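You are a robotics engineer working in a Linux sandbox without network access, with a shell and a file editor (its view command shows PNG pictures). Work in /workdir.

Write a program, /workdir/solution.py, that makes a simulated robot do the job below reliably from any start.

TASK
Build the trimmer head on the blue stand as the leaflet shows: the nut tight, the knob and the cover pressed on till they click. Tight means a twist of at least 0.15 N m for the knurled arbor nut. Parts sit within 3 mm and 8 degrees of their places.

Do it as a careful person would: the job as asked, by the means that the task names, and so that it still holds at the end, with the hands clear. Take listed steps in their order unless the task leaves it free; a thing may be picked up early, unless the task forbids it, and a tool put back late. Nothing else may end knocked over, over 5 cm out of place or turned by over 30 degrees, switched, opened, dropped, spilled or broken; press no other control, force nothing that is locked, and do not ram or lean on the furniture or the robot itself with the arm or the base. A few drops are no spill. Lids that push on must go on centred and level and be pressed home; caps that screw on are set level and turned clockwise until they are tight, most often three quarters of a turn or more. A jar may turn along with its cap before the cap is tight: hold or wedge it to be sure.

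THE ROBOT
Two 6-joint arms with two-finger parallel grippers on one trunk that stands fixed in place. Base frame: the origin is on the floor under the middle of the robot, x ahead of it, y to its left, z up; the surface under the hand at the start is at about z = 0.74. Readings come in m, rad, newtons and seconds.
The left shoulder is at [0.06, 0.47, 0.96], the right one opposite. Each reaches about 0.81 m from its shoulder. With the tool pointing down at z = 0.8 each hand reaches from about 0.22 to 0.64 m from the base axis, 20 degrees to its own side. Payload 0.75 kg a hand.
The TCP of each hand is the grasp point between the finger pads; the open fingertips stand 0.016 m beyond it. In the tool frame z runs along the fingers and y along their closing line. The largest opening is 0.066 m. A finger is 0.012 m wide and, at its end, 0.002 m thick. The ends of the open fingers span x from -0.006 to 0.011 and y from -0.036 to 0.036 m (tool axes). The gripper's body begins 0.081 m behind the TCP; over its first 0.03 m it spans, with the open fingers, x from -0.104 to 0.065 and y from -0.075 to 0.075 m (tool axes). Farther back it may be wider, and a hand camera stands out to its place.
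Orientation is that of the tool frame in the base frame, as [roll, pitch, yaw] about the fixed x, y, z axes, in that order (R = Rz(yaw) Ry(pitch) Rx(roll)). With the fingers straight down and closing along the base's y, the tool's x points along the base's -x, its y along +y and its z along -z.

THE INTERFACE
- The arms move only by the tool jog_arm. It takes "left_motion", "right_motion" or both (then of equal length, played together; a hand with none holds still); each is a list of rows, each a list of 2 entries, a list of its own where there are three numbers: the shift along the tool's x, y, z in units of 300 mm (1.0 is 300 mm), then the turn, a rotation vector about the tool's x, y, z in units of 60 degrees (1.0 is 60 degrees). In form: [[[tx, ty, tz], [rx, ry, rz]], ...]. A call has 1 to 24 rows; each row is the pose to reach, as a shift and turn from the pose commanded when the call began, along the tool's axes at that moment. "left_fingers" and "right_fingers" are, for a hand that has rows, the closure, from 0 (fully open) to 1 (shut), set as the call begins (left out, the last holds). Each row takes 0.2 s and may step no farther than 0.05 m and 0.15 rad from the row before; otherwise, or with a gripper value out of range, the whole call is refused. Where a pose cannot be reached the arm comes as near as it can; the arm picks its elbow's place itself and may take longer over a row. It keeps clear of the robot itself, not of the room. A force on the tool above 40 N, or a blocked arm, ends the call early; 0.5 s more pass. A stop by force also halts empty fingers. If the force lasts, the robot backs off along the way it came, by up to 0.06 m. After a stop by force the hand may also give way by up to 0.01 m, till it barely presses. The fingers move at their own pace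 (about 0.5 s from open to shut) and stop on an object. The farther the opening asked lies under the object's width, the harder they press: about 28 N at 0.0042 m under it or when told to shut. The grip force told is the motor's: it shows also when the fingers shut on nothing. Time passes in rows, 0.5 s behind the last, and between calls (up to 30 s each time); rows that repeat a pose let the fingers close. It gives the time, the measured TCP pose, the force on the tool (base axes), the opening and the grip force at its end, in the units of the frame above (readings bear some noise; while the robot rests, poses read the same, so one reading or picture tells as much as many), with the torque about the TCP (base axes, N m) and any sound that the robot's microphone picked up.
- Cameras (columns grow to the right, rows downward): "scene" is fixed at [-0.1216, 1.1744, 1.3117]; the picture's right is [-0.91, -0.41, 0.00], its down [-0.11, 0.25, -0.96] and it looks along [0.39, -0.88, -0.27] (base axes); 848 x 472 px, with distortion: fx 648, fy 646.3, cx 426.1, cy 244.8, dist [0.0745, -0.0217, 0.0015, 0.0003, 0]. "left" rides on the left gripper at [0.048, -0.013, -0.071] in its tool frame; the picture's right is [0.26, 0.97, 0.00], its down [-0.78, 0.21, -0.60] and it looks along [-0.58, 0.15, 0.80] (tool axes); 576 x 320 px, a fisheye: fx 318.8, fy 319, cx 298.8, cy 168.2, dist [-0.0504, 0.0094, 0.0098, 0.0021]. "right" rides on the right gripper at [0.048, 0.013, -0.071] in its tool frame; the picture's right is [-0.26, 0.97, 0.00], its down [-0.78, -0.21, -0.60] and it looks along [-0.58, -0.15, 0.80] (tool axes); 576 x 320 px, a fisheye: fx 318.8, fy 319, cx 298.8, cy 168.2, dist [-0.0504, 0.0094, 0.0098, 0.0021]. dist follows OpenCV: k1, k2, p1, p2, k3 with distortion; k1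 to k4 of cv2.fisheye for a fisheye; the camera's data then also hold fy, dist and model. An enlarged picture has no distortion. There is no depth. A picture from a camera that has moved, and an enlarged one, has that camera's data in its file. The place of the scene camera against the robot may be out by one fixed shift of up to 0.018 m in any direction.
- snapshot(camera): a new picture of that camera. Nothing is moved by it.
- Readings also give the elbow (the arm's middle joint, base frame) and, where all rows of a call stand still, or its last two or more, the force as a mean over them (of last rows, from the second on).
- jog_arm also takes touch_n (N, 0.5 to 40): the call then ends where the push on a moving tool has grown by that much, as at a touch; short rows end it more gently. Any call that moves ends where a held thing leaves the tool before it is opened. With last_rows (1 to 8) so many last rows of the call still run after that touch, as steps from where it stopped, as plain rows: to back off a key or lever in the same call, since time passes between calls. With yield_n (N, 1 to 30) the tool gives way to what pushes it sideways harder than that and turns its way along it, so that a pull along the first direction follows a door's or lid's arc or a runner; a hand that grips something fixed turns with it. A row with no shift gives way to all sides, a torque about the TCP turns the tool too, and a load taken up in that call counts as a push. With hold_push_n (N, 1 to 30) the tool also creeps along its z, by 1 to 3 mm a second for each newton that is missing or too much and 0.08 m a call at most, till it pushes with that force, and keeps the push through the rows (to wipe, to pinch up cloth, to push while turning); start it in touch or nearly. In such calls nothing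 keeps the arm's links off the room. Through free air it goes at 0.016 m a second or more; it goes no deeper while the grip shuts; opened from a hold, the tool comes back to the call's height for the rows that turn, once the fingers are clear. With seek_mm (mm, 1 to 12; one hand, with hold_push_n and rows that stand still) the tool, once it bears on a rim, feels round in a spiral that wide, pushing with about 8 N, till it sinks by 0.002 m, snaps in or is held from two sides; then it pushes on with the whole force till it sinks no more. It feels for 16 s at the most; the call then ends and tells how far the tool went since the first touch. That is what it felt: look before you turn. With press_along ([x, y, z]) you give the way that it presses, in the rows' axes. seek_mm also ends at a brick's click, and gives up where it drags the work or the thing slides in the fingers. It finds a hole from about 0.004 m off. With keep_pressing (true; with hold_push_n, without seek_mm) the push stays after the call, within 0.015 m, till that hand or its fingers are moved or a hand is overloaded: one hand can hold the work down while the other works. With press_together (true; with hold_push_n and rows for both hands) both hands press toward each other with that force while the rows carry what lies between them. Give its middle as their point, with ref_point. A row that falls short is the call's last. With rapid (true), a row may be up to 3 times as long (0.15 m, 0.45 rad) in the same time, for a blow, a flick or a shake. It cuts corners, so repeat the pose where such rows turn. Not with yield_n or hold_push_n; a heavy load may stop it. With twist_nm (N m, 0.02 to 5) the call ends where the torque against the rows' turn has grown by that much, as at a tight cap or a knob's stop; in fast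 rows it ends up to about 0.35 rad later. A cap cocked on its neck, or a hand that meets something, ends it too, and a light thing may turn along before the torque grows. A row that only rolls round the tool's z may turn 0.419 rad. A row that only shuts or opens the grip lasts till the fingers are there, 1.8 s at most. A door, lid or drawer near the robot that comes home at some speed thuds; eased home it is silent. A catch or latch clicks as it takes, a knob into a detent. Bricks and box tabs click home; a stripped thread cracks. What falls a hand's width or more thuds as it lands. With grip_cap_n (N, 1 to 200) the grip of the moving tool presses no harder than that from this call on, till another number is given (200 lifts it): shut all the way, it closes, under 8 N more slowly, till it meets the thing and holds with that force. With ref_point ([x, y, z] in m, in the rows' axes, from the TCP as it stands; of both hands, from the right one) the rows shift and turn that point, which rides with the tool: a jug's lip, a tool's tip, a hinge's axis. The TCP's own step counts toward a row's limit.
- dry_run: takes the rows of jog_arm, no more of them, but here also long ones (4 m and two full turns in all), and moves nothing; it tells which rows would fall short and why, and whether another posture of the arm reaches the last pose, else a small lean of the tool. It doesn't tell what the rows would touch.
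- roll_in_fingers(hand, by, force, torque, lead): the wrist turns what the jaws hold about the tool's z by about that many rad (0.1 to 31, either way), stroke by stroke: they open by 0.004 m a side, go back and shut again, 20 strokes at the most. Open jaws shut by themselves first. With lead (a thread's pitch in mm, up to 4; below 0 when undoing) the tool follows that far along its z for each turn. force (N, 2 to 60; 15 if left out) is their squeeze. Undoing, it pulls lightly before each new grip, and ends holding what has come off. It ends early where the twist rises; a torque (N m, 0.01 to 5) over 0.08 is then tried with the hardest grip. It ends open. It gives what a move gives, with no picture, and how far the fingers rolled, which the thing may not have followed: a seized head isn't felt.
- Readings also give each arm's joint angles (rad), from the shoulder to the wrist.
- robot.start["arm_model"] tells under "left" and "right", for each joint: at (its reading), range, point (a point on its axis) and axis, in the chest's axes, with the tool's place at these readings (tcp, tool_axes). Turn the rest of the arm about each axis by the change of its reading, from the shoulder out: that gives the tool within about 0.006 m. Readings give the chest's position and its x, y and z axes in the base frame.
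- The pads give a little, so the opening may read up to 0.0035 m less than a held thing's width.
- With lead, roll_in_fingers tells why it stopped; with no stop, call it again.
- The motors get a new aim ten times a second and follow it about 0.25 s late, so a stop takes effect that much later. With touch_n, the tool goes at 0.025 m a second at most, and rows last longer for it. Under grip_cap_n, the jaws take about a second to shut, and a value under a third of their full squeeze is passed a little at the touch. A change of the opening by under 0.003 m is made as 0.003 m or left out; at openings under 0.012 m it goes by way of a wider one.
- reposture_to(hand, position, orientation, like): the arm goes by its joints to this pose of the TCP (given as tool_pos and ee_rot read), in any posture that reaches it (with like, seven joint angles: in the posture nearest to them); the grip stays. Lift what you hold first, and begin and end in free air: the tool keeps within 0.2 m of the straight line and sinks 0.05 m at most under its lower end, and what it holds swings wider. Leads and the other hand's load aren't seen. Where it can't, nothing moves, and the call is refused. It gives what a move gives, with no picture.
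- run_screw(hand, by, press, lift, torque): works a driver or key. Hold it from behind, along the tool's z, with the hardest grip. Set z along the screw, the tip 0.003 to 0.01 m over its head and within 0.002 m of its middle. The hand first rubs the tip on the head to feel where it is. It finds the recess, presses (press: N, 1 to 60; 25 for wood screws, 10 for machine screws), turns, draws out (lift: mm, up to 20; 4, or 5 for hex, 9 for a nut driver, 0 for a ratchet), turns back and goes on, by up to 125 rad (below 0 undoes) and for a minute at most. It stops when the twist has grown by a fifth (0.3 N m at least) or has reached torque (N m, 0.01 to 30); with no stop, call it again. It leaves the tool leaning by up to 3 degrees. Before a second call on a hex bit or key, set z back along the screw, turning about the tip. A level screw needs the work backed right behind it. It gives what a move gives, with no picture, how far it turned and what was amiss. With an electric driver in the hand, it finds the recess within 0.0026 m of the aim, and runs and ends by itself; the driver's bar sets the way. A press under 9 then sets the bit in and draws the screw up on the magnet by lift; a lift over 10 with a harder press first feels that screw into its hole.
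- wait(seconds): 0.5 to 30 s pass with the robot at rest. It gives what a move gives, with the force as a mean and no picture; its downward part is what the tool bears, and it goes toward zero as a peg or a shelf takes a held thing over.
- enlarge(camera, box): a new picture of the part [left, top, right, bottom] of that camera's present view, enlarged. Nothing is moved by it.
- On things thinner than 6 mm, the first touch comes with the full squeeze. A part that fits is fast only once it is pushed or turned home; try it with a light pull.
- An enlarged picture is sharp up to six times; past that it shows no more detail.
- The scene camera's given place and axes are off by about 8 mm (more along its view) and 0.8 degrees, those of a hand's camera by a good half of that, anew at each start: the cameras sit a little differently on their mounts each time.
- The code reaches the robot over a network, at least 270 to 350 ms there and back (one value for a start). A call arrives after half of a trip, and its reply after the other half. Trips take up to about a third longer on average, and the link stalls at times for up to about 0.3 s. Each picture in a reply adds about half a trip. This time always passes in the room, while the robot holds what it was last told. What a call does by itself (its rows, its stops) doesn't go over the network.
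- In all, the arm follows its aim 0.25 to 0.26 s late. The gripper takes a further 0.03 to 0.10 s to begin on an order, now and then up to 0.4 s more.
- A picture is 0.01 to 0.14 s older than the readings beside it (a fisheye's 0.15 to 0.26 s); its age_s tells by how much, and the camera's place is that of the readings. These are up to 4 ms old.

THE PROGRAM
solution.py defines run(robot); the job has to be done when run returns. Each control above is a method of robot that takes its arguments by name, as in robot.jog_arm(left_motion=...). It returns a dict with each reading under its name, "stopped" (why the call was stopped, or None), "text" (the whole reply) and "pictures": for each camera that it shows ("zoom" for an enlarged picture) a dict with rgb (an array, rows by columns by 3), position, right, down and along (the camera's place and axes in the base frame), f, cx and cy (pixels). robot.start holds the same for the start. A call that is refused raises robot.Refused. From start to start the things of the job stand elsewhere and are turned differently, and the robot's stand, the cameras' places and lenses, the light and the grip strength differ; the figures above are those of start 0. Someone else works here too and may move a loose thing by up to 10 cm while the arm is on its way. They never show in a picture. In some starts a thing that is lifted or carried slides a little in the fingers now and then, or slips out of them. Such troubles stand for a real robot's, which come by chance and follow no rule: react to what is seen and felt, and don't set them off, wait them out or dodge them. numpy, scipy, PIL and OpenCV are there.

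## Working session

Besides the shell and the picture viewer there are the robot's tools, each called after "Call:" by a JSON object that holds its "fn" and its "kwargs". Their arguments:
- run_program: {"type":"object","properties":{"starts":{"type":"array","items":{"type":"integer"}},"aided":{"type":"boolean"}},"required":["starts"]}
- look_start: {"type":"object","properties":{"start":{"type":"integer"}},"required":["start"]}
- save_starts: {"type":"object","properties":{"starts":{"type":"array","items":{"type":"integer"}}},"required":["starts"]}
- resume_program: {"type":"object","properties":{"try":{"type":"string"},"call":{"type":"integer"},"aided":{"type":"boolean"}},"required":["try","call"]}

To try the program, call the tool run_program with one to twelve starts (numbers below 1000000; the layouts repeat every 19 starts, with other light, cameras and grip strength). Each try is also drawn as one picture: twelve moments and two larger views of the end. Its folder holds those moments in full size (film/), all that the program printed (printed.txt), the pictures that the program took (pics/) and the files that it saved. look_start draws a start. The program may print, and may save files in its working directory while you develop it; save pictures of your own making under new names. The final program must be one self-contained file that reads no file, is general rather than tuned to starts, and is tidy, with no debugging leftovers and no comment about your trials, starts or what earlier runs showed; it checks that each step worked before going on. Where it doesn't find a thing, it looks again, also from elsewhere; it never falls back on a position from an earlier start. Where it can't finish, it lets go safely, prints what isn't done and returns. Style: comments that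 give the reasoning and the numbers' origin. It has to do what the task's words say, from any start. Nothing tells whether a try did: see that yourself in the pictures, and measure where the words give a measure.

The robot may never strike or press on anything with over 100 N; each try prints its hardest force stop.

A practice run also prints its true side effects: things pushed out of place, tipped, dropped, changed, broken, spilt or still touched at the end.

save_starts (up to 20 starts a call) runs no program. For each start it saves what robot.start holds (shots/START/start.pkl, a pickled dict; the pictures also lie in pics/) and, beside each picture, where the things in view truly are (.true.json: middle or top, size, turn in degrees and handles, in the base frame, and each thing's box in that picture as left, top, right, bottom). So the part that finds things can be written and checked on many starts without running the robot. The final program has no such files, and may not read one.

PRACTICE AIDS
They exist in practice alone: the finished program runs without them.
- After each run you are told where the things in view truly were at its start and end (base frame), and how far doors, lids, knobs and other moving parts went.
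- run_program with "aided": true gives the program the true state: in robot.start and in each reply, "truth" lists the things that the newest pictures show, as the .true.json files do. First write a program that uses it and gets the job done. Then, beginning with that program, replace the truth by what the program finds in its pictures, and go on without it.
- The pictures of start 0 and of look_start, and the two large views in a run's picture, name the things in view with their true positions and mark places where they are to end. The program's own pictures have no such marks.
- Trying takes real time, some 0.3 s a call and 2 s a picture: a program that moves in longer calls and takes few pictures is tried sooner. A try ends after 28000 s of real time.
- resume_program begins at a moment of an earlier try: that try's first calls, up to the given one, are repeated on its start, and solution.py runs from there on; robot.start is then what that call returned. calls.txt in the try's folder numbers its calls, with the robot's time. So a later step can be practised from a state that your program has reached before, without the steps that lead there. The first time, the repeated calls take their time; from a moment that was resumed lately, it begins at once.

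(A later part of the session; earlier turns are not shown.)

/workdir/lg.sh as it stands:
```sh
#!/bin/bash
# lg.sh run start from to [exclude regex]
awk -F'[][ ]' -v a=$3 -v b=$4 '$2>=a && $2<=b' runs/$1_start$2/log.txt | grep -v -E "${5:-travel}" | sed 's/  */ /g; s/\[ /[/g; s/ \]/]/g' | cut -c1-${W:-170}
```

Call:
{"fn": "run_program", "kwargs": {"starts": [200,204,208,202,223,219,227,205,199,201,194,203], "aided": true}}

```text
start 200: the program ran to its end; ended at 1136 s after 502 calls; force stops 0; side effects: none; picture: runs/033_start200/film.png
truly, at the start (base frame, m): arbor stand middle [0.382, 0.063, 0.766], turned 121.0 degrees; head housing middle [0.538, 0.391, 0.769], turned -120.0 degrees; line eyelet middle [0.553, 0.274, 0.759], turned -177.0 degrees; line eyelet middle [0.442, 0.269, 0.759], turned 147.0 degrees; clamp washer middle [0.414, 0.35, 0.758], turned -97.0 degrees; bump spring middle [0.352, -0.171, 0.763], turned 107.0 degrees; wound line spool middle [0.452, -0.118, 0.774], turned -97.0 degrees; knurled arbor nut middle [0.39, 0.239, 0.757], turned -138.0 degrees; bump knob middle [0.303, -0.246, 0.758], turned -172.0 degrees; head cover middle [0.439, -0.229, 0.761], turned -97.0 degrees; housing board middle [0.465, 0.283, 0.748], turned -97.0 degrees; spool board middle [0.41, -0.174, 0.744], turned -97.0 degrees
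truly, at the end (base frame, m): arbor stand middle [0.382, 0.065, 0.766], turned 122.0 degrees; head housing middle [0.382, 0.066, 0.791], turned -58.0 degrees; line eyelet middle [0.358, 0.104, 0.793], turned 122.0 degrees; line eyelet middle [0.406, 0.027, 0.793], turned -58.0 degrees; clamp washer middle [0.381, 0.065, 0.776], turned -119.0 degrees; wound line spool middle [0.382, 0.064, 0.807], turned -41.0 degrees; knurled arbor nut middle [0.382, 0.065, 0.786], turned -151.0 degrees; bump knob middle [0.382, 0.064, 0.835], turned 69.0 degrees; head cover middle [0.382, 0.066, 0.817], turned -14.0 degrees; housing board middle [0.465, 0.283, 0.748], turned -97.0 degrees; spool board middle [0.41, -0.174, 0.744], turned -97.0 degrees; green work t-shirt middle [0.659, -0.488, 0.8], its own corners (two of the hem, then the upper outer ends) [[0.703, -0.409, 0.747], [0.681, -0.447, 0.746], [0.624, -0.409, 0.763], [0.641, -0.405, 0.746]], the middle of its top edge [0.649, -0.506, 0.841], 10% lying open
+++++ spr:r30 !336 spring is not where it was!++++ T=1135 n=502 cpu=75

start 204: the program ran to its end; ended at 2229 s after 998 calls; force stops 0; side effects: none; picture: runs/033_start204/film.png
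truly, at the start (base frame, m): arbor stand middle [0.536, 0.023, 0.766], turned 45.0 degrees; head housing middle [0.735, 0.169, 0.769], turned -177.0 degrees; line eyelet middle [0.606, 0.265, 0.759], turned -142.0 degrees; line eyelet middle [0.595, 0.183, 0.759], turned 119.0 degrees; clamp washer middle [0.63, 0.295, 0.758], turned -122.0 degrees; bump spring middle [0.427, -0.088, 0.763], turned -154.0 degrees; wound line spool middle [0.509, -0.121, 0.774], turned -35.0 degrees; knurled arbor nut middle [0.551, 0.192, 0.757], turned -21.0 degrees; bump knob middle [0.297, -0.215, 0.76], turned 168.0 degrees; head cover middle [0.416, -0.264, 0.761], turned 139.0 degrees; spool board middle [0.425, -0.175, 0.744], turned -121.0 degrees; housing board middle [0.648, 0.213, 0.748], turned -122.0 degrees; trimmer head leaflet middle [0.764, -0.171, 0.873], turned -126.0 degrees
truly, at the end (base frame, m): arbor stand middle [0.424, 0.051, 0.766], turned 46.0 degrees; head housing middle [0.424, 0.051, 0.791], turned -135.0 degrees; line eyelet middle [0.392, 0.018, 0.793], turned -135.0 degrees; line eyelet middle [0.456, 0.083, 0.793], turned 45.0 degrees; clamp washer middle [0.424, 0.051, 0.776], turned 180.0 degrees; bump spring middle [0.423, 0.051, 0.792], turned 180.0 degrees; wound line spool middle [0.422, 0.051, 0.807], turned -44.0 degrees; knurled arbor nut middle [0.424, 0.051, 0.786], turned -51.0 degrees; bump knob middle [0.422, 0.051, 0.835], turned 87.0 degrees; head cover middle [0.424, 0.051, 0.817], turned -118.0 degrees; green work t-shirt middle [0.523, -0.564, 0.8], its own corners (two of the hem, then the upper outer ends) [[0.595, -0.51, 0.747], [0.56, -0.535, 0.746], [0.523, -0.477, 0.763], [0.54, -0.481, 0.746]], the middle of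 its top edge [0.506, -0.576, 0.841], 10% lying open; small laundry basket middle [0.516, -0.568, 0.785], turned -121.0 degrees; spool board middle [0.425, -0.175, 0.744], turned -121.0 degrees
Not done: the stand's return to its place. Last trouble: it does not come right
 shovel30[-79  60] !106  held thing left the tool;! shovel20[-70   9] hou:l44 !163 housing slipped out of the! hou:l46 !193 housing slipped out of the! hou:l47 >55+ was:l10 !298 washer slipped out of the !++++++++ shovel18[121 -24] !700 left arm does not reach [ ! shovel18[119 -25] shovel18[119 -24] shovel18[119 -24] shovel18[119 -25] shovel18[119 -24] shovel18[119 -24] shovel18[119 -24] shovel18[119 -25] shovel18[119 -25] shovel18[119 -25] shovel18[119 -24] shovel18[119 -24] shovel18[119 -25] shovel18[119 -24] !936 left arm does not reach [0! shovel18[118 -24] shovel18[119 -24] shovel18[119 -24] !996 oes not come right! T=2229 n=998 cpu=217

start 208: the program ran to its end; ended at 1133 s after 509 calls; force stops 0; side effects: none; picture: runs/033_start208/film.png
truly, at the start (base frame, m): arbor stand middle [0.386, -0.009, 0.766], turned 12.0 degrees; head housing middle [0.463, 0.306, 0.77], turned -178.0 degrees; line eyelet middle [0.469, 0.193, 0.759], turned 48.0 degrees; line eyelet middle [0.394, 0.125, 0.75], turned -139.0 degrees; clamp washer middle [0.315, 0.297, 0.758], turned -77.0 degrees; bump spring middle [0.496, -0.2, 0.763], turned 139.0 degrees; wound line spool middle [0.534, -0.09, 0.774], turned 180.0 degrees; knurled arbor nut middle [0.337, 0.154, 0.757], turned -36.0 degrees; bump knob middle [0.412, -0.224, 0.76], turned 168.0 degrees; head cover middle [0.556, -0.294, 0.761], turned 127.0 degrees; spool board middle [0.484, -0.198, 0.744], turned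 -77.0 degrees; housing board middle [0.384, 0.251, 0.748], turned -77.0 degrees; trimmer head leaflet middle [0.699, 0.051, 0.873], turned -75.0 degrees
truly, at the end (base frame, m): arbor stand middle [0.386, -0.009, 0.766], turned 12.0 degrees; head housing middle [0.386, -0.009, 0.791], turned 12.0 degrees; line eyelet middle [0.431, 0.0, 0.793], turned 12.0 degrees; line eyelet middle [0.342, -0.019, 0.793], turned -168.0 degrees; clamp washer middle [0.386, -0.008, 0.776], turned 161.0 degrees; bump spring middle [0.387, -0.008, 0.792], turned 158.0 degrees; wound line spool middle [0.387, -0.008, 0.807], turned -173.0 degrees; knurled arbor nut middle [0.386, -0.009, 0.786], turned -85.0 degrees; bump knob middle [0.387, -0.008, 0.835], turned 149.0 degrees; head cover middle [0.386, -0.009, 0.817], turned 179.0 degrees; housing board middle [0.384, 0.251, 0.748], turned -77.0 degrees; grey work shorts middle [0.593, 0.594, 0.78], its own corners (two of the hem, then the upper outer ends) [[0.566, 0.533, 0.747], [0.673, 0.518, 0.746], [0.632, 0.702, 0.747], [0.524, 0.607, 0.746]], the middle of its top edge [0.491, 0.663, 0.746], 20% lying open; small laundry basket middle [0.595, 0.595, 0.785], turned -77.0 degrees; spool board middle [0.484, -0.198, 0.744], turned -77.0 degrees
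+++++++++ T=1133 n=509 cpu=66

start 202: the program ran to its end; ended at 1498 s after 649 calls; force stops 0; side effects: none; picture: runs/033_start202/film.png
truly, at the start (base frame, m): arbor stand middle [0.477, -0.2, 0.766], turned -31.0 degrees; head housing middle [0.541, 0.044, 0.77], turned 108.0 degrees; line eyelet middle [0.563, -0.094, 0.749], turned -110.0 degrees; line eyelet middle [0.379, -0.044, 0.759], turned 114.0 degrees; clamp washer middle [0.439, 0.113, 0.758], turned -104.0 degrees; bump spring middle [0.261, -0.465, 0.763], turned -97.0 degrees; wound line spool middle [0.419, -0.321, 0.774], turned -16.0 degrees; knurled arbor nut middle [0.452, -0.081, 0.748], turned -68.0 degrees; bump knob middle [0.3, -0.42, 0.76], turned -104.0 degrees; head cover middle [0.406, -0.53, 0.758], turned 158.0 degrees; housing board middle [0.48, 0.04, 0.748], turned -104.0 degrees; spool board middle [0.365, -0.405, 0.744], turned -104.0 degrees; trimmer head leaflet middle [0.731, -0.181, 0.873], turned -92.0 degrees
truly, at the end (base frame, m): arbor stand middle [0.478, -0.2, 0.766], turned -31.0 degrees; head housing middle [0.478, -0.199, 0.791], turned 148.0 degrees; line eyelet middle [0.44, -0.175, 0.793], turned 148.0 degrees; line eyelet middle [0.517, -0.223, 0.793], turned 148.0 degrees; clamp washer middle [0.477, -0.199, 0.776], turned -154.0 degrees; bump spring middle [0.478, -0.199, 0.792], turned -40.0 degrees; wound line spool middle [0.478, -0.199, 0.807], turned -10.0 degrees; knurled arbor nut middle [0.478, -0.2, 0.786], turned -115.0 degrees; bump knob middle [0.478, -0.199, 0.835], turned -58.0 degrees; head cover middle [0.478, -0.199, 0.817], turned 123.0 degrees; spool board middle [0.365, -0.405, 0.744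], turned -104.0 degrees
+ was:l0 _1++ eye:r35 _33 eye:l40 _50+++ spo:r0 !490 spool slipped out of the f! spo:r0 >1 !517 spool slipped out of the f!+++ T=1497 n=649 cpu=112

start 223: the program ran to its end; ended at 1764 s after 755 calls; force stops 0; side effects: none; picture: runs/033_start223/film.png
truly, at the start (base frame, m): arbor stand middle [0.536, 0.024, 0.766], turned 45.0 degrees; head housing middle [0.735, 0.17, 0.769], turned -177.0 degrees; line eyelet middle [0.606, 0.266, 0.759], turned -142.0 degrees; line eyelet middle [0.595, 0.183, 0.759], turned 119.0 degrees; clamp washer middle [0.63, 0.295, 0.758], turned -122.0 degrees; bump spring middle [0.427, -0.088, 0.763], turned -154.0 degrees; wound line spool middle [0.509, -0.121, 0.774], turned -35.0 degrees; knurled arbor nut middle [0.551, 0.192, 0.757], turned -21.0 degrees; bump knob middle [0.297, -0.215, 0.76], turned 168.0 degrees; head cover middle [0.416, -0.263, 0.761], turned 139.0 degrees; spool board middle [0.425, -0.175, 0.744], turned -121.0 degrees; housing board middle [0.648, 0.214, 0.748], turned -122.0 degrees
truly, at the end (base frame, m): arbor stand middle [0.534, 0.021, 0.766], turned 34.0 degrees; head housing middle [0.535, 0.021, 0.791], turned -146.0 degrees; line eyelet middle [0.497, -0.004, 0.793], turned -146.0 degrees; line eyelet middle [0.572, 0.047, 0.793], turned 34.0 degrees; clamp washer middle [0.535, 0.021, 0.776], turned -147.0 degrees; wound line spool middle [0.533, 0.022, 0.807], turned 19.0 degrees; knurled arbor nut middle [0.534, 0.021, 0.786], turned -48.0 degrees; bump knob middle [0.533, 0.022, 0.835], turned 66.0 degrees; head cover middle [0.535, 0.021, 0.817], turned -101.0 degrees; green work t-shirt middle [0.523, -0.564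, 0.8], its own corners (two of the hem, then the upper outer ends) [[0.596, -0.509, 0.747], [0.56, -0.535, 0.746], [0.523, -0.477, 0.763], [0.54, -0.48, 0.746]], the middle of its top edge [0.507, -0.576, 0.841], 10% lying open; small laundry basket middle [0.516, -0.568, 0.785], turned -121.0 degrees; spool board middle [0.425, -0.175, 0.744], turned -121.0 degrees
 shover40[-79  60] hou:l44 !134 fingers did not close on t! hou:l52 !150 left arm does not reach [0! hou:l45 !169 left arm does not reach [0!++++++ spo:r40 !482 spool is not where it was!+++ shovel11[ 98 -69] shovel11[ 98 -69] shovel11[ 98 -69] shovel11[ 98 -69] shovel11[ 98 -69] shovel11[ 98 -69] T=1764 n=755 cpu=129

start 219: the program ran to its end; ended at 1144 s after 497 calls; force stops 0; side effects: none; picture: runs/033_start219/film.png
truly, at the start (base frame, m): arbor stand middle [0.382, 0.063, 0.766], turned 121.0 degrees; head housing middle [0.538, 0.391, 0.769], turned -120.0 degrees; line eyelet middle [0.553, 0.274, 0.759], turned -177.0 degrees; line eyelet middle [0.442, 0.269, 0.759], turned 147.0 degrees; clamp washer middle [0.414, 0.35, 0.758], turned -97.0 degrees; bump spring middle [0.352, -0.171, 0.763], turned 107.0 degrees; wound line spool middle [0.452, -0.118, 0.774], turned -97.0 degrees; knurled arbor nut middle [0.39, 0.239, 0.757], turned -138.0 degrees; bump knob middle [0.303, -0.246, 0.758], turned -172.0 degrees; head cover middle [0.439, -0.229, 0.761], turned -97.0 degrees; housing board middle [0.465, 0.283, 0.748], turned -97.0 degrees; spool board middle [0.41, -0.174, 0.744], turned -97.0 degrees
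truly, at the end (base frame, m): arbor stand middle [0.382, 0.064, 0.766], turned 121.0 degrees; head housing middle [0.383, 0.064, 0.791], turned -59.0 degrees; line eyelet middle [0.359, 0.103, 0.793], turned 122.0 degrees; line eyelet middle [0.406, 0.025, 0.793], turned -59.0 degrees; clamp washer middle [0.382, 0.063, 0.776], turned -119.0 degrees; bump spring middle [0.384, 0.064, 0.792], turned -162.0 degrees; wound line spool middle [0.383, 0.065, 0.807], turned -42.0 degrees; knurled arbor nut middle [0.382, 0.064, 0.786], turned -164.0 degrees; bump knob middle [0.383, 0.065, 0.835], turned 70.0 degrees; head cover middle [0.383, 0.064, 0.817], turned -18.0 degrees; housing board middle [0.465, 0.283, 0.748], turned -97.0 degrees; spool board middle [0.41, -0.174, 0.744], turned -97.0 degrees; green work t-shirt middle [0.659, -0.488, 0.8], its own corners (two of the hem, then the upper outer ends) [[0.703, -0.409, 0.747], [0.681, -0.447, 0.746], [0.624, -0.409, 0.763], [0.641, -0.405, 0.746]], the middle of its top edge [0.649, -0.506, 0.841], 10% lying open
+++++++++ T=1143 n=497 cpu=71

start 227: the program ran to its end; ended at 1146 s after 507 calls; force stops 0; side effects: none; picture: runs/033_start227/film.png
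truly, at the start (base frame, m): arbor stand middle [0.386, -0.009, 0.766], turned 12.0 degrees; head housing middle [0.463, 0.305, 0.77], turned -178.0 degrees; line eyelet middle [0.469, 0.193, 0.759], turned 48.0 degrees; line eyelet middle [0.394, 0.125, 0.75], turned -139.0 degrees; clamp washer middle [0.315, 0.297, 0.758], turned -77.0 degrees; bump spring middle [0.496, -0.201, 0.763], turned 139.0 degrees; wound line spool middle [0.534, -0.09, 0.774], turned 180.0 degrees; knurled arbor nut middle [0.337, 0.154, 0.757], turned -36.0 degrees; bump knob middle [0.412, -0.224, 0.76], turned 168.0 degrees; head cover middle [0.555, -0.294, 0.761], turned 127.0 degrees; housing board middle [0.384, 0.251, 0.748], turned -77.0 degrees; spool board middle [0.484, -0.198, 0.744], turned -77.0 degrees; trimmer head leaflet middle [0.699, 0.051, 0.873], turned -75.0 degrees
truly, at the end (base frame, m): arbor stand middle [0.386, -0.009, 0.766], turned 12.0 degrees; head housing middle [0.386, -0.009, 0.791], turned 11.0 degrees; line eyelet middle [0.431, -0.001, 0.793], turned 11.0 degrees; line eyelet middle [0.342, -0.018, 0.793], turned -169.0 degrees; clamp washer middle [0.387, -0.009, 0.776], turned 162.0 degrees; bump spring middle [0.386, -0.008, 0.792], turned 149.0 degrees; wound line spool middle [0.385, -0.009, 0.807], turned -160.0 degrees; knurled arbor nut middle [0.386, -0.009, 0.786], turned -75.0 degrees; bump knob middle [0.385, -0.009, 0.835], turned 153.0 degrees; head cover middle [0.386, -0.009, 0.817], turned 167.0 degrees; housing board middle [0.384, 0.251, 0.748], turned -77.0 degrees; grey work shorts middle [0.593, 0.594, 0.78], its own corners (two of the hem, then the upper outer ends) [[0.566, 0.533, 0.747], [0.673, 0.518, 0.746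], [0.632, 0.702, 0.747], [0.524, 0.607, 0.746]], the middle of its top edge [0.491, 0.663, 0.746], 20% lying open; small laundry basket middle [0.595, 0.595, 0.785], turned -77.0 degrees; spool board middle [0.484, -0.198, 0.744], turned -77.0 degrees
+++++++++ T=1145 n=507 cpu=67

start 205: the program ran to its end; ended at 1117 s after 503 calls; force stops 0; side effects: none; picture: runs/033_start205/film.png
truly, at the start (base frame, m): arbor stand middle [0.344, 0.032, 0.766], turned -180.0 degrees; head housing middle [0.466, 0.337, 0.77], turned 32.0 degrees; line eyelet middle [0.479, 0.2, 0.759], turned -170.0 degrees; line eyelet middle [0.366, 0.178, 0.75], turned -73.0 degrees; clamp washer middle [0.343, 0.358, 0.758], turned -90.0 degrees; bump spring middle [0.314, -0.071, 0.763], turned -177.0 degrees; wound line spool middle [0.484, -0.083, 0.774], turned 59.0 degrees; knurled arbor nut middle [0.331, 0.135, 0.748], turned 81.0 degrees; bump knob middle [0.311, -0.263, 0.76], turned -92.0 degrees; head cover middle [0.431, -0.215, 0.761], turned -90.0 degrees; housing board middle [0.401, 0.298, 0.748], turned -90.0 degrees; spool board middle [0.397, -0.162, 0.744], turned -90.0 degrees; trimmer head leaflet middle [0.702, 0.078, 0.873], turned -82.0 degrees
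truly, at the end (base frame, m): arbor stand middle [0.345, 0.032, 0.766], turned -180.0 degrees; head housing middle [0.345, 0.033, 0.791], turned -1.0 degrees; line eyelet middle [0.391, 0.032, 0.793], turned 179.0 degrees; line eyelet middle [0.3, 0.033, 0.793], turned 179.0 degrees; clamp washer middle [0.344, 0.033, 0.776], turned -135.0 degrees; bump spring middle [0.345, 0.033, 0.792], turned 174.0 degrees; wound line spool middle [0.345, 0.034, 0.807], turned 87.0 degrees; knurled arbor nut middle [0.345, 0.032, 0.786], turned 71.0 degrees; bump knob middle [0.345, 0.034, 0.835], turned -142.0 degrees; head cover middle [0.345, 0.033, 0.817], turned -107.0 degrees; housing board middle [0.4, 0.298, 0.748], turned -90.0 degrees; spool board middle [0.397, -0.162, 0.744], turned -90.0 degrees; green work t-shirt middle [0.679, -0.448, 0.8], its own corners (two of the hem, then the upper outer ends) [[0.714, -0.364, 0.747], [0.696, -0.404, 0.746], [0.635, -0.373, 0.763], [0.651, -0.367, 0.746]], the middle of its top edge [0.671, -0.466, 0.841], 10% lying open
+++++++++ T=1116 n=503 cpu=80

start 199: the program ran to its end; ended at 1450 s after 611 calls; force stops 0; side effects: none; picture: runs/033_start199/film.png
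truly, at the start (base frame, m): arbor stand middle [0.348, -0.153, 0.766], turned -34.0 degrees; head housing middle [0.537, 0.127, 0.77], turned -103.0 degrees; line eyelet middle [0.534, -0.049, 0.745], turned 70.0 degrees; line eyelet middle [0.357, -0.027, 0.75], turned 76.0 degrees; clamp washer middle [0.407, 0.143, 0.758], turned -104.0 degrees; bump spring middle [0.264, -0.401, 0.763], turned 37.0 degrees; wound line spool middle [0.388, -0.314, 0.774], turned -87.0 degrees; knurled arbor nut middle [0.432, 0.052, 0.757], turned 75.0 degrees; bump knob middle [0.25, -0.459, 0.76], turned -126.0 degrees; head cover middle [0.374, -0.438, 0.761], turned -104.0 degrees; housing board middle [0.448, 0.071, 0.748], turned -104.0 degrees; spool board middle [0.353, -0.379, 0.744], turned -104.0 degrees; trimmer head leaflet middle [0.648, -0.248, 0.873], turned -99.0 degrees; green work t-shirt middle [0.541, -0.72, 0.8], its own corners (two of the hem, then the upper outer ends) [[0.595, -0.646, 0.747], [0.568, -0.681, 0.746], [0.516, -0.636, 0.763], [0.534, -0.634, 0.746]], the middle of its top edge [0.529, -0.736, 0.841], 10% lying open; small laundry basket middle [0.535, -0.725, 0.785], turned -104.0 degrees
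truly, at the end (base frame, m): arbor stand middle [0.348, -0.153, 0.766], turned -34.0 degrees; head housing middle [0.348, -0.153, 0.791], turned 148.0 degrees; line eyelet middle [0.31, -0.129, 0.793], turned -32.0 degrees; line eyelet middle [0.386, -0.177, 0.793], turned 148.0 degrees; clamp washer middle [0.347, -0.153, 0.776], turned -180.0 degrees; bump spring middle [0.347, -0.153, 0.792], turned 66.0 degrees; wound line spool middle [0.347, -0.153, 0.807], turned -67.0 degrees; knurled arbor nut middle [0.348, -0.153, 0.786], turned -117.0 degrees; bump knob middle [0.347, -0.153, 0.835], turned -78.0 degrees; head cover middle [0.348, -0.153, 0.817], turned -104.0 degrees; spool board middle [0.353, -0.379, 0.744], turned -104.0 degrees; green work t-shirt middle [0.541, -0.72, 0.8], its own corners (two of the hem, then the upper outer ends) [[0.595, -0.646, 0.747], [0.568, -0.681, 0.746], [0.516, -0.636, 0.763], [0.534, -0.634, 0.746]], the middle of its top edge [0.529, -0.736, 0.841], 10% lying open; small laundry basket middle [0.535, -0.725, 0.785], turned -104.0 degrees; trimmer head leaflet middle [0.648, -0.248, 0.873], turned -99.0 degrees
+ was:l0 _1++ eye:l45F _43 eye:r45F _43++++++ T=1450 n=611 cpu=92

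start 201: the program ran to its end; ended at 1504 s after 647 calls; force stops 0; side effects: none; picture: runs/033_start201/film.png
truly, at the start (base frame, m): arbor stand middle [0.349, -0.038, 0.766], turned 19.0 degrees; head housing middle [0.422, 0.274, 0.77], turned 1.0 degrees; line eyelet middle [0.483, 0.053, 0.745], turned -174.0 degrees; line eyelet middle [0.328, 0.128, 0.759], turned 114.0 degrees; clamp washer middle [0.308, 0.233, 0.758], turned -85.0 degrees; bump spring middle [0.321, -0.259, 0.763], turned -119.0 degrees; wound line spool middle [0.406, -0.185, 0.774], turned 140.0 degrees; knurled arbor nut middle [0.399, 0.149, 0.757], turned -152.0 degrees; bump knob middle [0.325, -0.377, 0.76], turned -179.0 degrees; head cover middle [0.447, -0.328, 0.761], turned -87.0 degrees; spool board middle [0.409, -0.278, 0.744], turned -87.0 degrees; housing board middle [0.371, 0.178, 0.748], turned -85.0 degrees; trimmer head leaflet middle [0.655, -0.031, 0.873], turned -88.0 degrees
truly, at the end (base frame, m): arbor stand middle [0.348, -0.039, 0.766], turned 19.0 degrees; head housing middle [0.349, -0.039, 0.791], turned 19.0 degrees; line eyelet middle [0.306, -0.053, 0.793], turned 19.0 degrees; line eyelet middle [0.391, -0.024, 0.793], turned 19.0 degrees; clamp washer middle [0.348, -0.039, 0.776], turned -165.0 degrees; wound line spool middle [0.349, -0.039, 0.807], turned 170.0 degrees; knurled arbor nut middle [0.348, -0.039, 0.786], turned -120.0 degrees; bump knob middle [0.349, -0.039, 0.835], turned -144.0 degrees; head cover middle [0.349, -0.039, 0.817], turned -112.0 degrees; spool board middle [0.409, -0.278, 0.744], turned -87.0 degrees; grey work shorts middle [0.622, 0.492, 0.78], its own corners (two of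 the hem, then the upper outer ends) [[0.588, 0.434, 0.747], [0.692, 0.405, 0.746], [0.675, 0.593, 0.747], [0.556, 0.513, 0.746]], the middle of its top edge [0.53, 0.573, 0.746], 20% lying open; small laundry basket middle [0.624, 0.492, 0.785], turned -85.0 degrees; housing board middle [0.371, 0.178, 0.748], turned -85.0 degrees
+++ eye:l10E !304 eyelet is not where it was! eye:l20F _19 eye:l45F _45++++++ T=1504 n=647 cpu=132

start 194: the program ran to its end; ended at 1484 s after 668 calls; force stops 0; side effects: none; picture: runs/033_start194/film.png
truly, at the start (base frame, m): arbor stand middle [0.554, 0.057, 0.766], turned 129.0 degrees; head housing middle [0.604, 0.345, 0.768], turned -75.0 degrees; line eyelet middle [0.445, 0.379, 0.759], turned 24.0 degrees; line eyelet middle [0.435, 0.019, 0.75], turned -100.0 degrees; clamp washer middle [0.443, 0.336, 0.758], turned -86.0 degrees; bump spring middle [0.43, -0.257, 0.763], turned 104.0 degrees; wound line spool middle [0.601, -0.111, 0.773], turned -63.0 degrees; knurled arbor nut middle [0.459, 0.188, 0.757], turned 123.0 degrees; bump knob middle [0.414, -0.056, 0.757], turned -96.0 degrees; head cover middle [0.561, -0.283, 0.759], turned 97.0 degrees; spool board middle [0.501, -0.176, 0.744], turned -91.0 degrees; housing board middle [0.505, 0.28, 0.748], turned -86.0 degrees
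truly, at the end (base frame, m): arbor stand middle [0.551, 0.054, 0.766], turned 126.0 degrees; head housing middle [0.552, 0.054, 0.791], turned -51.0 degrees; line eyelet middle [0.523, 0.089, 0.793], turned -51.0 degrees; clamp washer middle [0.552, 0.053, 0.776], turned -170.0 degrees; bump spring middle [0.55, 0.054, 0.792], turned 49.0 degrees; wound line spool middle [0.55, 0.054, 0.807], turned 7.0 degrees; knurled arbor nut middle [0.551, 0.054, 0.786], turned 102.0 degrees; bump knob middle [0.55, 0.054, 0.835], turned -143.0 degrees; head cover middle [0.552, 0.054, 0.817], turned -142.0 degrees; housing board middle [0.505, 0.28, 0.748], turned -86.0 degrees
 eye:l20 _20 shovel30[-130    0]++ nut:l10 >10 !252 nut stops 4 mm above its s! >12 T9.0++ eye:l0F _0+++++ shovel18[139  -2] T=1483 n=668 cpu=94

start 203: the program ran to its end; ended at 1347 s after 596 calls; force stops 0; side effects: none; picture: runs/033_start203/film.png
truly, at the start (base frame, m): arbor stand middle [0.468, 0.041, 0.766], turned -99.0 degrees; head housing middle [0.528, 0.201, 0.768], turned 45.0 degrees; line eyelet middle [0.45, 0.39, 0.75], turned -93.0 degrees; line eyelet middle [0.362, 0.194, 0.759], turned 174.0 degrees; clamp washer middle [0.374, 0.32, 0.758], turned -93.0 degrees; bump spring middle [0.425, -0.134, 0.763], turned 89.0 degrees; wound line spool middle [0.509, -0.1, 0.774], turned 9.0 degrees; knurled arbor nut middle [0.43, 0.213, 0.757], turned 152.0 degrees; bump knob middle [0.329, -0.229, 0.758], turned 42.0 degrees; head cover middle [0.485, -0.231, 0.761], turned -174.0 degrees; housing board middle [0.429, 0.257, 0.748], turned -93.0 degrees; spool board middle [0.426, -0.189, 0.744], turned -91.0 degrees
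truly, at the end (base frame, m): arbor stand middle [0.466, 0.04, 0.766], turned -105.0 degrees; head housing middle [0.466, 0.04, 0.791], turned 75.0 degrees; line eyelet middle [0.477, 0.084, 0.793], turned 75.0 degrees; line eyelet middle [0.454, -0.004, 0.793], turned -105.0 degrees; clamp washer middle [0.466, 0.04, 0.776], turned -173.0 degrees; bump spring middle [0.465, 0.04, 0.792], turned 145.0 degrees; wound line spool middle [0.465, 0.04, 0.807], turned 26.0 degrees; knurled arbor nut middle [0.466, 0.04, 0.786], turned 136.0 degrees; bump knob middle [0.465, 0.04, 0.835], turned -76.0 degrees; head cover middle [0.466, 0.04, 0.817], turned -169.0 degrees; housing board middle [0.429, 0.257, 0.748], turned -93.0 degrees; spool board middle [0.426, -0.189, 0.744], turned -91.0 degrees
 shovel20[-70   0]+++ eye:l20F _20++++++ shovel6[86  5] T=1347 n=596 cpu=87
```

```bash
cd /workdir && W=260 ./lg.sh 033 204 688 730 "xxx"; echo; W=260 ./lg.sh 033 223 715 760 "xxx"
```

```text
[690 1501] travel r [362.3 7.3 896.1] miss [-1.2 0.7 1.1] drift [-2. -4. 2. 1. -1. 5.]
[692 1502] see r sta0.77/297 sta0.81/302 d [2.5 2. 0.8 0. -0.1 -62.7] err [-3.4 8.3 -0.5] tilt 0/0 yaw -16/46 
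[693 1502] see r cov0.67/353 d [-0.4 0.3 0.1 -0.1 -0.4 0.] err [-3.3 8.3 0.] tilt 0/0 yaw 49/-118 
[693 1502] MOUNTED cover [0.1 0. 65.2] tilt 0.1 yaw 64.6
[694 1507] travel r [364.6 9.4 896.9] miss [0.4 0.6 -0.7] drift [-2. -6. 5. 1. -1. 5.]
[695 1507] see r sta0.74/682 sta0.73/691 d [0.1 0.1 0.3 0.1 0. -2.] err [-3.3 8.4 -0.2] tilt 0/0 yaw -18/46 
[695 1507] ## shovel18[121 -24]
[697 1518] travel r [310. -470. 1030.] miss [1.5 1.8 -1.8] drift [-5. -6. 4. 1. -0. 5.]
[699 1525] travel l [328.6 78.2 811.] miss [-2.7 -1.9 0.8] drift [-3. -2. -1. -1. 1. -0.]
[700 1525] see l sta0.64/649 sta0.67/664 d [-4.2 0.5 0. -0. 0.3 83.] err [-7.4 9. -0.2] tilt 0/0 yaw 65/46 
[700 1525] ## !700 left arm does not reach [!
[700 1525] travel l [393.6 -8.3 763.9] miss [-67.7 84.6 47.9] drift [-3. -2. -1. -1. 1. -0.]
[700 1525] dragged [-115.6 23.2 2.2]
[701 1531] travel l [378. 84.6 912.] miss [1.7 2. 0.2] drift [-1. -1. -1. -1. 1. 0.]
[702 1531] see l sta0.71/652 sta0.73/639 d [6. -0.1 0.6 0.3 -0.2 0.4] err [-1.5 8.7 0.4] tilt 0/0 yaw 65/46 
[702 1531] ## shovel18[119 -25]
[703 1537] travel l [330.5 79.2 811.6] miss [-2.6 -0.8 -0.4] drift [-2. -1. -1. -2. 1. 2.]
[704 1537] see l sta0.67/655 sta0.69/671 d [-5.9 0. -0.3 -0.2 0.2 35.5] err [-7.2 8.9 0.1] tilt 0/0 yaw 101/46 
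[705 1542] travel l [350.7 31. 764.1] miss [-3.1 5.5 -5.7] drift [-2. -3. -2. -2. 1. -0.]
[711 1556] lower |[0.7 -1.3 13.7] F-1 |[-0.8 0.3 11.4] F0 |[-0.1 -0.3 10.] F2 |[-0.7 1.5 6.9] F1 |[-0.2 0.4 4.6] F1 |[0.1 -0.5 0.7] F1
[712 1558] tips [373.3 32.8 752.6] F [-3.4 5.2 1.4] w 65.8
[713 1559] tips [373.4 32.9 752.6] F [0. 0. 0.] w 65.8
[716 1566] travel l [399.6 86. 912.2] miss [0.3 1. 0.5] drift [-0. -2. -1. -2. 0. -1.]
[717 1566] see l sta0.52/583 sta0.75/612 d [-16. -3.3 0. 0.2 -0.2 -59.4] err [-1.1 8.2 0.1] tilt 0/0 yaw 41/46 
[717 1566] dragged [-109.2 22.6 2.4]
[718 1570] travel l [384. 83.4 912.2] miss [-1.7 -0.4 -4.1] drift [-3. -2. -5. -1. 2. -1.]
[719 1570] see l sta0.71/635 sta0.71/635 d [-0.2 -0. 0.4 0. 0. -0.] err [-1.3 8.2 0.5] tilt 0/0 yaw 41/46 
[719 1570] ## shovel18[119 -24]
[720 1576] travel l [330.6 78.3 811.7] miss [0.3 -1.3 1.2] drift [-2. -2. -2. -2. 1. 1.]
[721 1576] see l sta0.67/649 sta0.70/667 d [-6.1 0.4 -0.4 -0.1 0.2 59.7] err [-7.3 8.7 0.1] tilt 0/0 yaw 101/46 
[722 1582] travel l [368.5 6.1 764.1] miss [-1.3 2.1 -2.1] drift [-2. 0. -3. -3. 2. 1.]
[726 1592] lower |[-0.3 1.1 11.4] F-2 |[0. -0.1 6.7] F-0 |[-1.6 1.7 2.1] F1 |[-1.1 1.9 -1.5] F1
[727 1594] tips [391.2 10.1 751.1] F [-7.2 10.4 1.8] w 65.8
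[728 1595] tips [391.3 10. 751.1] F [-1.7 1.6 0.7] w 65.8

[715 1685] tips [397.4 125.7 748.7] F [-5.6 5.8 2.2] w 66.0
[716 1687] tips [397.2 125.1 742.7] F [-18.7 15.5 13.1] w 66.0
[717 1688] tips [397.4 125.3 742.1] F [0.2 -0.9 2.8] w 66.0
[720 1694] travel l [419.3 96.6 895.6] miss [1.2 0.1 0.8] drift [0. -8. 8. -2. -6. 0.]
[721 1694] see l sta0.55/599 sta0.72/617 d [-10.1 8. 0.1 -0. 0.1 -0.5] err [1.1 3.5 -0.4] tilt 0/0 yaw 78/36 
[721 1694] dragged [-90.3 64. -0.4]
[722 1698] travel l [409.3 104.7 895.7] miss [1.3 0.1 -1.2] drift [1. -8. 12. -2. -8. 0.]
[723 1698] see l sta0.69/647 sta0.70/651 d [0.4 -0.2 0. 0. -0. -0.4] err [1.5 3.2 -0.4] tilt 0/0 yaw 78/36 
[723 1698] ## shovel11[98 -69]
[724 1703] travel l [377.4 141. 812.9] miss [-2.2 1.5 -1.1] drift [0. -6. 8. -2. -7. 1.]
[725 1703] see l sta0.72/621 sta0.72/624 d [0.1 -1.7 -0.2 -0.1 -0. 0.8] err [1.6 1.6 -0.6] tilt 0/0 yaw 79/36 
[726 1708] travel l [388.3 130.5 763.1] miss [-0.8 0.4 -0.3] drift [1. -5. 8. -3. -6. 3.]
[734 1728] lower |[0. -0.7 17.4] F2 |[-0.4 -0.5 15.4] F1 |[0.4 -1.1 13.7] F2 |[0.3 -0.3 10.7] F2 |[-1.2 -0.2 7.3] F1 |[0.6 -0.2 4.5] F0 |[0.6 -0.9 2.6] F2 |[-0.2 -1.1 -0.2] F0
[735 1730] tips [394.7 123.8 747.7] F [-8. 6.9 2.4] w 66.0
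[736 1731] tips [396.9 124.6 743.6] F [-15.1 12.4 6.6] w 66.0
[737 1732] tips [399.2 124.1 743.2] F [-13.1 9.4 3.1] w 66.0
[738 1733] tips [402. 122.3 744.] F [-10.9 11.2 -1.1] w 66.0
[739 1735] tips [407.7 117.8 746.5] F [-12.4 9.4 -0.2] w 66.0
[740 1736] tips [414.9 112.1 748.9] F [-17. 14.4 3.1] w 66.0
[741 1737] tips [424.2 104.3 749.] F [-14.9 12.2 3.] w 66.0
[742 1739] tips [433.6 97.5 749.] F [-18. 14.9 7.] w 66.0
[743 1740] tips [444.3 89.5 748.7] F [-15.8 11.9 6.] w 66.0
[744 1742] tips [454.3 82.1 747.8] F [-19. 14.1 8.4] w 66.0
[745 1743] tips [464.2 75.5 746.7] F [-17.6 14. 5.9] w 66.0
[746 1745] tips [472.7 69.1 746.6] F [-18.2 14.5 7.2] w 66.0
[747 1746] tips [481.8 62.5 746.1] F [-19. 13.8 5.] w 66.0
[748 1747] tips [486.1 59.8 745.9] F [-18.5 12.9 2.8] w 66.0
[749 1748] tips [484.9 61.1 743.6] F [0.8 0.3 -0.8] w 66.0
[752 1754] travel l [485.2 52.6 880.3] miss [1.2 0.3 1.4] drift [-0. -8. 8. -3. -7. 4.]
[753 1754] see l sta0.70/707 sta0.70/706 d [-8.6 4.1 -0.1 0.1 -0.1 5.2] err [1.9 3.8 -0.7] tilt 0/0 yaw 84/34 
[753 1754] dragged [-1.4 -2.6 -0.6]
[755 1764] travel l [310. 470. 1030.] miss [0. 0.3 -2.7] drift [0. -8. 5. -3. -6. 4.]
[755 1764] LINE shover40[-79 60] hou:l44 !134 fingers did not close on t! hou:l52 !150 left arm does not reach [0! hou:l45 !169 left arm does not reach [0! hou:l46 >47+ was:l10 >11+ nut:l10 >11 T9.0+ eye:l10 >10+ eye:l20 >19+ spr:l30 >30+ spo:r40 !482 spool is
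```

```bash
cd /workdir && W=400 ./lg.sh 033 223 116 200 "xxx"; echo; W=400 ./lg.sh 033 204 140 250 "travel"
```

```text
[116 302] see l sta0.76/615 sta0.76/616 d [-0.8 -2.6 -0.2 -0. -0.2 -9.2] err [1. 3.9 -0.3] tilt 0/0 yaw 35/35 
[116 302] dragged [-90.3 62.4 -0.2]
[117 304] travel l [408.6 103.4 870.] miss [1. 1.4 -0.9] drift [-2. -5. 2. 1. 1. 2.]
[118 304] see l sta0.75/614 sta0.75/609 d [-0.2 0.2 -0.3 -0. 0. -1.] err [0.8 4.1 -0.6] tilt 0/0 yaw 34/35 
[119 309] travel l [630.3 195.8 870.] miss [1.7 5.6 -0.2] drift [2. -4. 2. 1. 1. 0.]
[120 309] see l hou0.81/465 hou0.81/465 d [-0.5 0. -0.2 -0. 0.1 -0.1] err [0.5 4.5 -2.2] tilt 11/10 yaw 2/-177 
[120 309] ## hou:l44
[122 318] travel l [692.3 148.8 817.6] miss [-2. 0.2 -2.1] drift [2. -2. -2. -0. 2. 0.]
[123 318] see l hou0.77/433 hou0.77/433 d [-0.3 -1.5 -0.3 -0.2 -0.3 -0.1] err [0.1 3.1 -2.5] tilt 10/10 yaw 2/-177 
[125 323] travel l [717.7 129.6 804.8] miss [-4.7 -1.2 -6.5] drift [1. -3. -2. -1. -0. 2.]
[132 340] lower |[-1.9 -0.5 21.] F-0 |[-1.4 0.2 17.1] F2 |[0.1 0.7 15.7] F2 |[0.4 -0.2 11.7] F0 |[-0.5 -0.1 4.2] F2 |[-0.7 0.5 1.3] F3 |[0.7 0.3 -0.2] F1
[133 342] grip 6.2 33.1 [1.8 0.1 -1.2]
[134 344] ## !134 fingers did not close on t!
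[136 352] travel l [408.3 103.7 870.] miss [-1. -0.1 -1.3] drift [-1. -3. -6. -1. -0. 2.]
[138 354] see l sta0.76/617 sta0.76/613 d [0.1 -0.4 -0. -0. 0. 0.2] err [0.9 3.6 -0.6] tilt 0/0 yaw 35/35 
[139 359] travel l [628.9 194.7 870.] miss [2.3 4. 0.3] drift [3. -2. -6. -0. 1. 2.]
[140 359] see l hou0.66/466 hou0.82/462 d [0.6 -0.4 1.1 0.7 -0.5 4.8] err [0.7 4.7 -1.4] tilt 10/10 yaw 7/-172 
[140 359] ## hou:l52
[141 364] travel l [682.9 206.4 828.3] miss [-1.5 -3.2 -0.9] drift [1. -2. -5. -2. 2. 2.]
[142 364] see l hou0.78/324 hou0.78/324 d [1.1 0.9 -0.1 0.1 -0.1 0.4] err [1.8 5.5 -1.5] tilt 10/10 yaw 8/-172 
[144 369] travel l [741.7 218.8 805.7] miss [1.1 1.1 -0.3] drift [2. -3. -3. -3. 2. 3.]
[150 384] ## !150 left arm does not reach [0!
[150 384] lower |[-0.4 -0.2 18.1] F2 |[-0.4 0.1 15.6] F3 |[0.4 -0.7 13.5] F0 |[-0.1 0.2 10.6] F3 |[-0.6 0.6 8.2] F3 |[-0.1 0.5 6.1] F2 |[-0.1 0.6 6.1] F2
[151 389] travel l [408.4 103.3 870.] miss [-1.1 -0.7 -0.6] drift [1. -2. -7. -2. 2. 4.]
[153 391] see l sta0.75/608 sta0.75/606 d [-0. 0. -0.2 0. -0. -0.2] err [0.9 3.7 -0.8] tilt 0/0 yaw 34/35 
[154 396] travel l [631.7 194.8 870.] miss [2.5 3.9 0.] drift [3. -2. -6. -1. 3. 3.]
[155 396] see l hou0.83/462 hou0.83/462 d [-0.5 -1.2 -0. -0.1 0. -0.4] err [1.3 4.4 -1.5] tilt 10/10 yaw 7/-172 
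[155 396] ## hou:l45
[157 404] travel l [689.2 158.7 819.8] miss [-0.7 -1.6 -1.5] drift [2. -6. -2. 0. 1. 2.]
[158 404] see l hou0.77/401 hou0.77/402 d [-1.2 -1.2 -1.4 -0.2 -0.2 -0.2] err [0. 3.3 -2.9] tilt 10/10 yaw 7/-172 
[160 409] travel l [708.4 133.3 804.1] miss [-5.3 -2.1 -7.3] drift [-0. -8. -2. 1. -1. 0.]
[169 431] ## !169 left arm does not reach [0!
[169 431] lower |[1.1 -2. 22.9] F1 |[0.9 -0.5 18.9] F2 |[0.7 -0.9 17.7] F1 |[0.4 -0.8 16.6] F1 |[1.1 -0.6 15.4] F1 |[0.8 -0.3 13.] F2 |[0.9 -1.4 9.5] F2 |[1.3 -1. 4.5] F1 |[1.8 -1.4 2.3] F2 |[2.1 -1.6 2.3] F2
[171 439] travel l [408.3 103.3 870.] miss [0.1 -0.9 2.3] drift [-1. -5. -4. 1. -1. 1.]
[173 441] see l sta0.76/611 sta0.76/610 d [0.4 -0.1 0.3 -0. -0. -0.] err [1.3 3.5 -0.5] tilt 0/0 yaw 34/35 
[174 446] travel l [628.4 193.3 870.] miss [2.4 3.2 1.2] drift [3. -5. -2. 1. -2. 1.]
[175 446] see l hou0.83/463 hou0.83/463 d [1.1 1.2 1.2 0.3 0.1 0.3] err [1.2 4.4 -1.8] tilt 10/10 yaw 7/-172 
[175 446] ## hou:l46
[177 454] travel l [719.4 219.6 820.2] miss [-0.4 -1.4 -0.6] drift [2. -6. -2. 0. -1. 1.]
[178 454] see l hou0.78/460 hou0.78/460 d [0. 0.1 -1.2 -0.1 -0. 0.1] err [1.2 4.5 -3.] tilt 10/10 yaw 7/-172 
[180 459] travel l [751.1 215.4 804.1] miss [-3.7 1.2 -8.8] drift [3. -7. -2. -1. -1. 4.]
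[191 486] lower |[0.2 0.4 16.5] F2 |[0.7 -0.3 15.5] F2 |[1.2 -1.6 14.9] F1 |[0.2 -0.6 10.5] F3 |[-0. -1.2 10.2] F2 |[0. -1.4 7.3] F1 |[0.8 -1. 7.9] F1 |[0.9 0.1 6.] F2 |[0.4 -0.7 3.9] F3 |[1. -1.3 0.9] F0 |[0.5 -1.8 -0.5] F2
[192 488] grip 4.7 33.3 [-1.5 1. 0.1]
[194 490] held hou0.65/215 hou0.79/217 d [0.6 0.1 0.3 -2.3 7.8 -1.4] w 4.7 err [0.7 5.2 -3.3] tilt 3/3 yaw 6/-173
[194 490] ## >47
[195 497] travel l [396.2 56.9 845.2] miss [-2.8 -3.9 1.4] drift [-0. -9. -2. -1. -1. 1.]
[196 497] see l sta0.73/424 sta0.73/421 d [-0.2 -1.4 0.6 0. -0.1 0.7] err [1.1 2.2 0.1] tilt 0/0 yaw 35/35 
[197 500] travel l [440.4 133.4 832.8] miss [2. 0.9 1.3] drift [3. -6. -3. -2. 1. 0.]
[198 500] held hou0.76/220 d [1.2 -0.3 2.2 1.6 2. -0.7] w 4.3 err [1.9 2.6 0.2] tilt 2/2 yaw 37/-143
[199 503] travel l [440.4 133.2 832.7] miss [-0.7 -2.6 -0.3] drift [2. -5. -4. -2. 3. 0.]
[200 503] held hou0.77/218 d [-0. 0. 0.1 0. -0. 0.] w 4.3 err [2.1 2.3 -0.] tilt 1/0 yaw 35/-145

[141 320] see l sta0.78/613 sta0.78/609 d [2.2 -5. 1.5 -0.1 -0.3 -6.2] err [-1.7 9.1 0.3] tilt 0/0 yaw 47/46 
[141 320] dragged [-111.8 24.4 2.7]
[143 323] see l sta0.77/607 sta0.77/603 d [0.2 0.2 0.2 0. 0. -0.5] err [-1.5 9.3 0.5] tilt 0/0 yaw 47/46 
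[145 328] see l hou0.85/461 hou0.85/461 d [-0.6 0.2 -0.2 0. 0. -0.1] err [-6.6 9.3 -2.4] tilt 11/10 yaw 3/-177 
[145 328] ## hou:l44
[148 337] see l hou0.78/428 hou0.78/428 d [-0.3 1.6 0. -0.1 0.1 0.1] err [-6.9 10.9 -2.4] tilt 11/10 yaw 3/-177 
[160 365] lower |[1. -0.9 25.9] F2 |[0.9 0. 22.1] F2 |[-0.1 -0.2 19.] F2 |[-0.3 0.1 16.6] F1 |[-0.6 0.7 13.7] F2 |[1.5 -1.4 13.] F1 |[-0. 0. 5.] F2 |[0. -0.6 4.4] F3 |[0.3 -1.5 2.5] F3 |[-0.2 0.6 -1.6] F2
[161 367] grip 4.4 33.2 [2.7 -1.6 -0.3]
[162 370] STOP/HEARD stopped in row 6 (left hand): the held thing left the tool; the commanded pose is now the measured one []
[163 370] anchor [-0.9 0.2 -0.9 0.1 0.3 -0.1] 1.0 s
[163 370] ## !163 housing slipped out of the!
[168 382] glance pic 46
[170 385] examine [742. 174. 765.] hou0.40/529 hou0.58/495 hou0.80/487 hou0.80/485 err [-6.2 8.6 -3.3] tilt 9/8 yaw 3/-178
[172 391] see l sta0.76/603 sta0.77/602 d [0.1 -0.5 -0. -0. 0. 0.1] err [-1.4 8.8 0.5] tilt 0/0 yaw 47/46 
[174 396] see l hou0.85/481 hou0.85/481 d [-0. -0.3 0.2 -0.1 -0.1 -0.1] err [-6.3 8.4 -3.1] tilt 9/8 yaw 3/-178 
[174 396] ## hou:l46
[176 400] see l hou0.81/431 hou0.81/430 d [-3.1 2.1 -2.1 -0. 0.2 0.2] err [-9.3 10.5 -5.2] tilt 9/8 yaw 3/-178 
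[190 433] lower |[-0.1 -0.2 21.6] F-1 |[1.1 -0.2 22.] F1 |[0.7 0.3 18.] F0 |[0.5 -1. 17.] F1 |[0.3 -0.2 15.2] F1 |[0.9 -0.9 13.8] F0 |[0.8 0. 10.8] F2 |[-0.3 -0.1 4.6] F3 |[0.6 0.3 3.4] F2 |[0.1 0.6 0.8] F3 |[1.3 -1.6 2.4] F1 |[1.4 -0.9 -0.5] F4
[191 435] grip 4.2 33.0 [-2.8 1.6 1.3]
[192 438] STOP/HEARD stopped in row 6 (left hand): the held thing left the tool; the commanded pose is now the measured one []
[193 439] anchor [-0.9 0.1 -0.8 0.1 0.2 -0.1] 1.1 s
[193 439] ## !193 housing slipped out of the!
[197 446] glance pic 51
[199 449] examine [738. 164. 765.] hou0.57/505 hou0.81/491 err [-5.1 8.2 -2.4] tilt 8/8 yaw 1/-180
[201 454] see l sta0.77/606 sta0.77/610 d [-0.3 0.2 0. 0. 0. -0.1] err [-1.7 9.1 0.5] tilt 0/0 yaw 47/46 
[203 459] see l hou0.84/485 hou0.84/485 d [0.2 -0.1 0.3 -0. -0.1 -0.1] err [-5. 8.2 -2.1] tilt 8/8 yaw 1/-180 
[203 459] ## hou:l47
[205 463] see l hou0.80/419 hou0.80/419 d [-3.6 2.6 -2.6 -0. 0.3 0.2] err [-8.4 10.8 -4.7] tilt 8/8 yaw 1/-180 
[218 494] lower |[0.2 -0.4 21.5] F0 |[-0.8 0. 19.] F2 |[1.9 -0.8 19.2] F1 |[-0.9 -0.4 13.] F2 |[-0.4 -0.1 11.4] F1 |[-0.6 0.3 9.6] F1 |[-0.3 -0.6 6.5] F3 |[1. -1. 5.6] F1 |[0.9 -0.6 2.2] F2 |[1.1 -0.8 0.9] F2 |[1.5 -0.7 0.1] F3
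[219 496] grip 4.2 33.2 [-2.3 0.2 0.3]
[221 498] held hou0.20/266 hou0.27/298 d [0. 0. 0. 0. 0. 0.] w 4.2 err [0.9 9.4 -7.3] tilt 8/3 yaw 1/-167
[221 498] ## >55
[224 506] see l sta0.54/223 sta0.58/220 sta0.46/216 sta0.59/218 d [-6.5 -3.1 -5. 0. 0.3 1.8] err [-8.1 6. -4.6] tilt 0/0 yaw 49/46 
[226 510] held hou0.23/297 hou0.27/296 d [0. 0. 0. 0. 0. 0.] w 4.2 err [0.2 10.3 -4.5] tilt 1/5 yaw 49/-118
[238 549] lower |[-0.5 -2.4 20.3] F-1 |[-0. -2.4 20.] F1 |[1.3 -1.3 16.3] F-0* |[0.6 -1.4 12.8] F1 |[0.1 -1.7 8.5] F0 |[0.3 -0.9 6.9] F0 |[-0.4 -2.2 3.6] F0 |[-0.1 -2.1 3.] F3 |[-0.4 -3.6 1.7] F2* |[-0.5 -2.8 2.5] F2 |[0. -3.6 2.] F3* |[0.6 -4. 1.5] F3*
[243 559] see l sta0.49/320 sta0.51/322 sta0.46/300 sta0.50/315 d [6.6 2.8 5. -0. -0.3 2.4] err [-1.7 8.8 0.4] tilt 0/0 yaw 51/46 
[244 559] see l hou0.38/498 hou0.53/495 hou0.26/502 hou0.78/493 d [-4.5 -4.5 3.8 4.4 -4.5 10.3] err [-1.6 8.6 0.4] tilt 6/6 yaw 61/-119 
[244 559] ## hou:l6
[246 566] see l hou0.73/316 hou0.73/316 d [-1.4 -1.7 -0.4 -0.2 0. -0.3] err [-3.1 7. 0.] tilt 6/6 yaw 61/-119 
```

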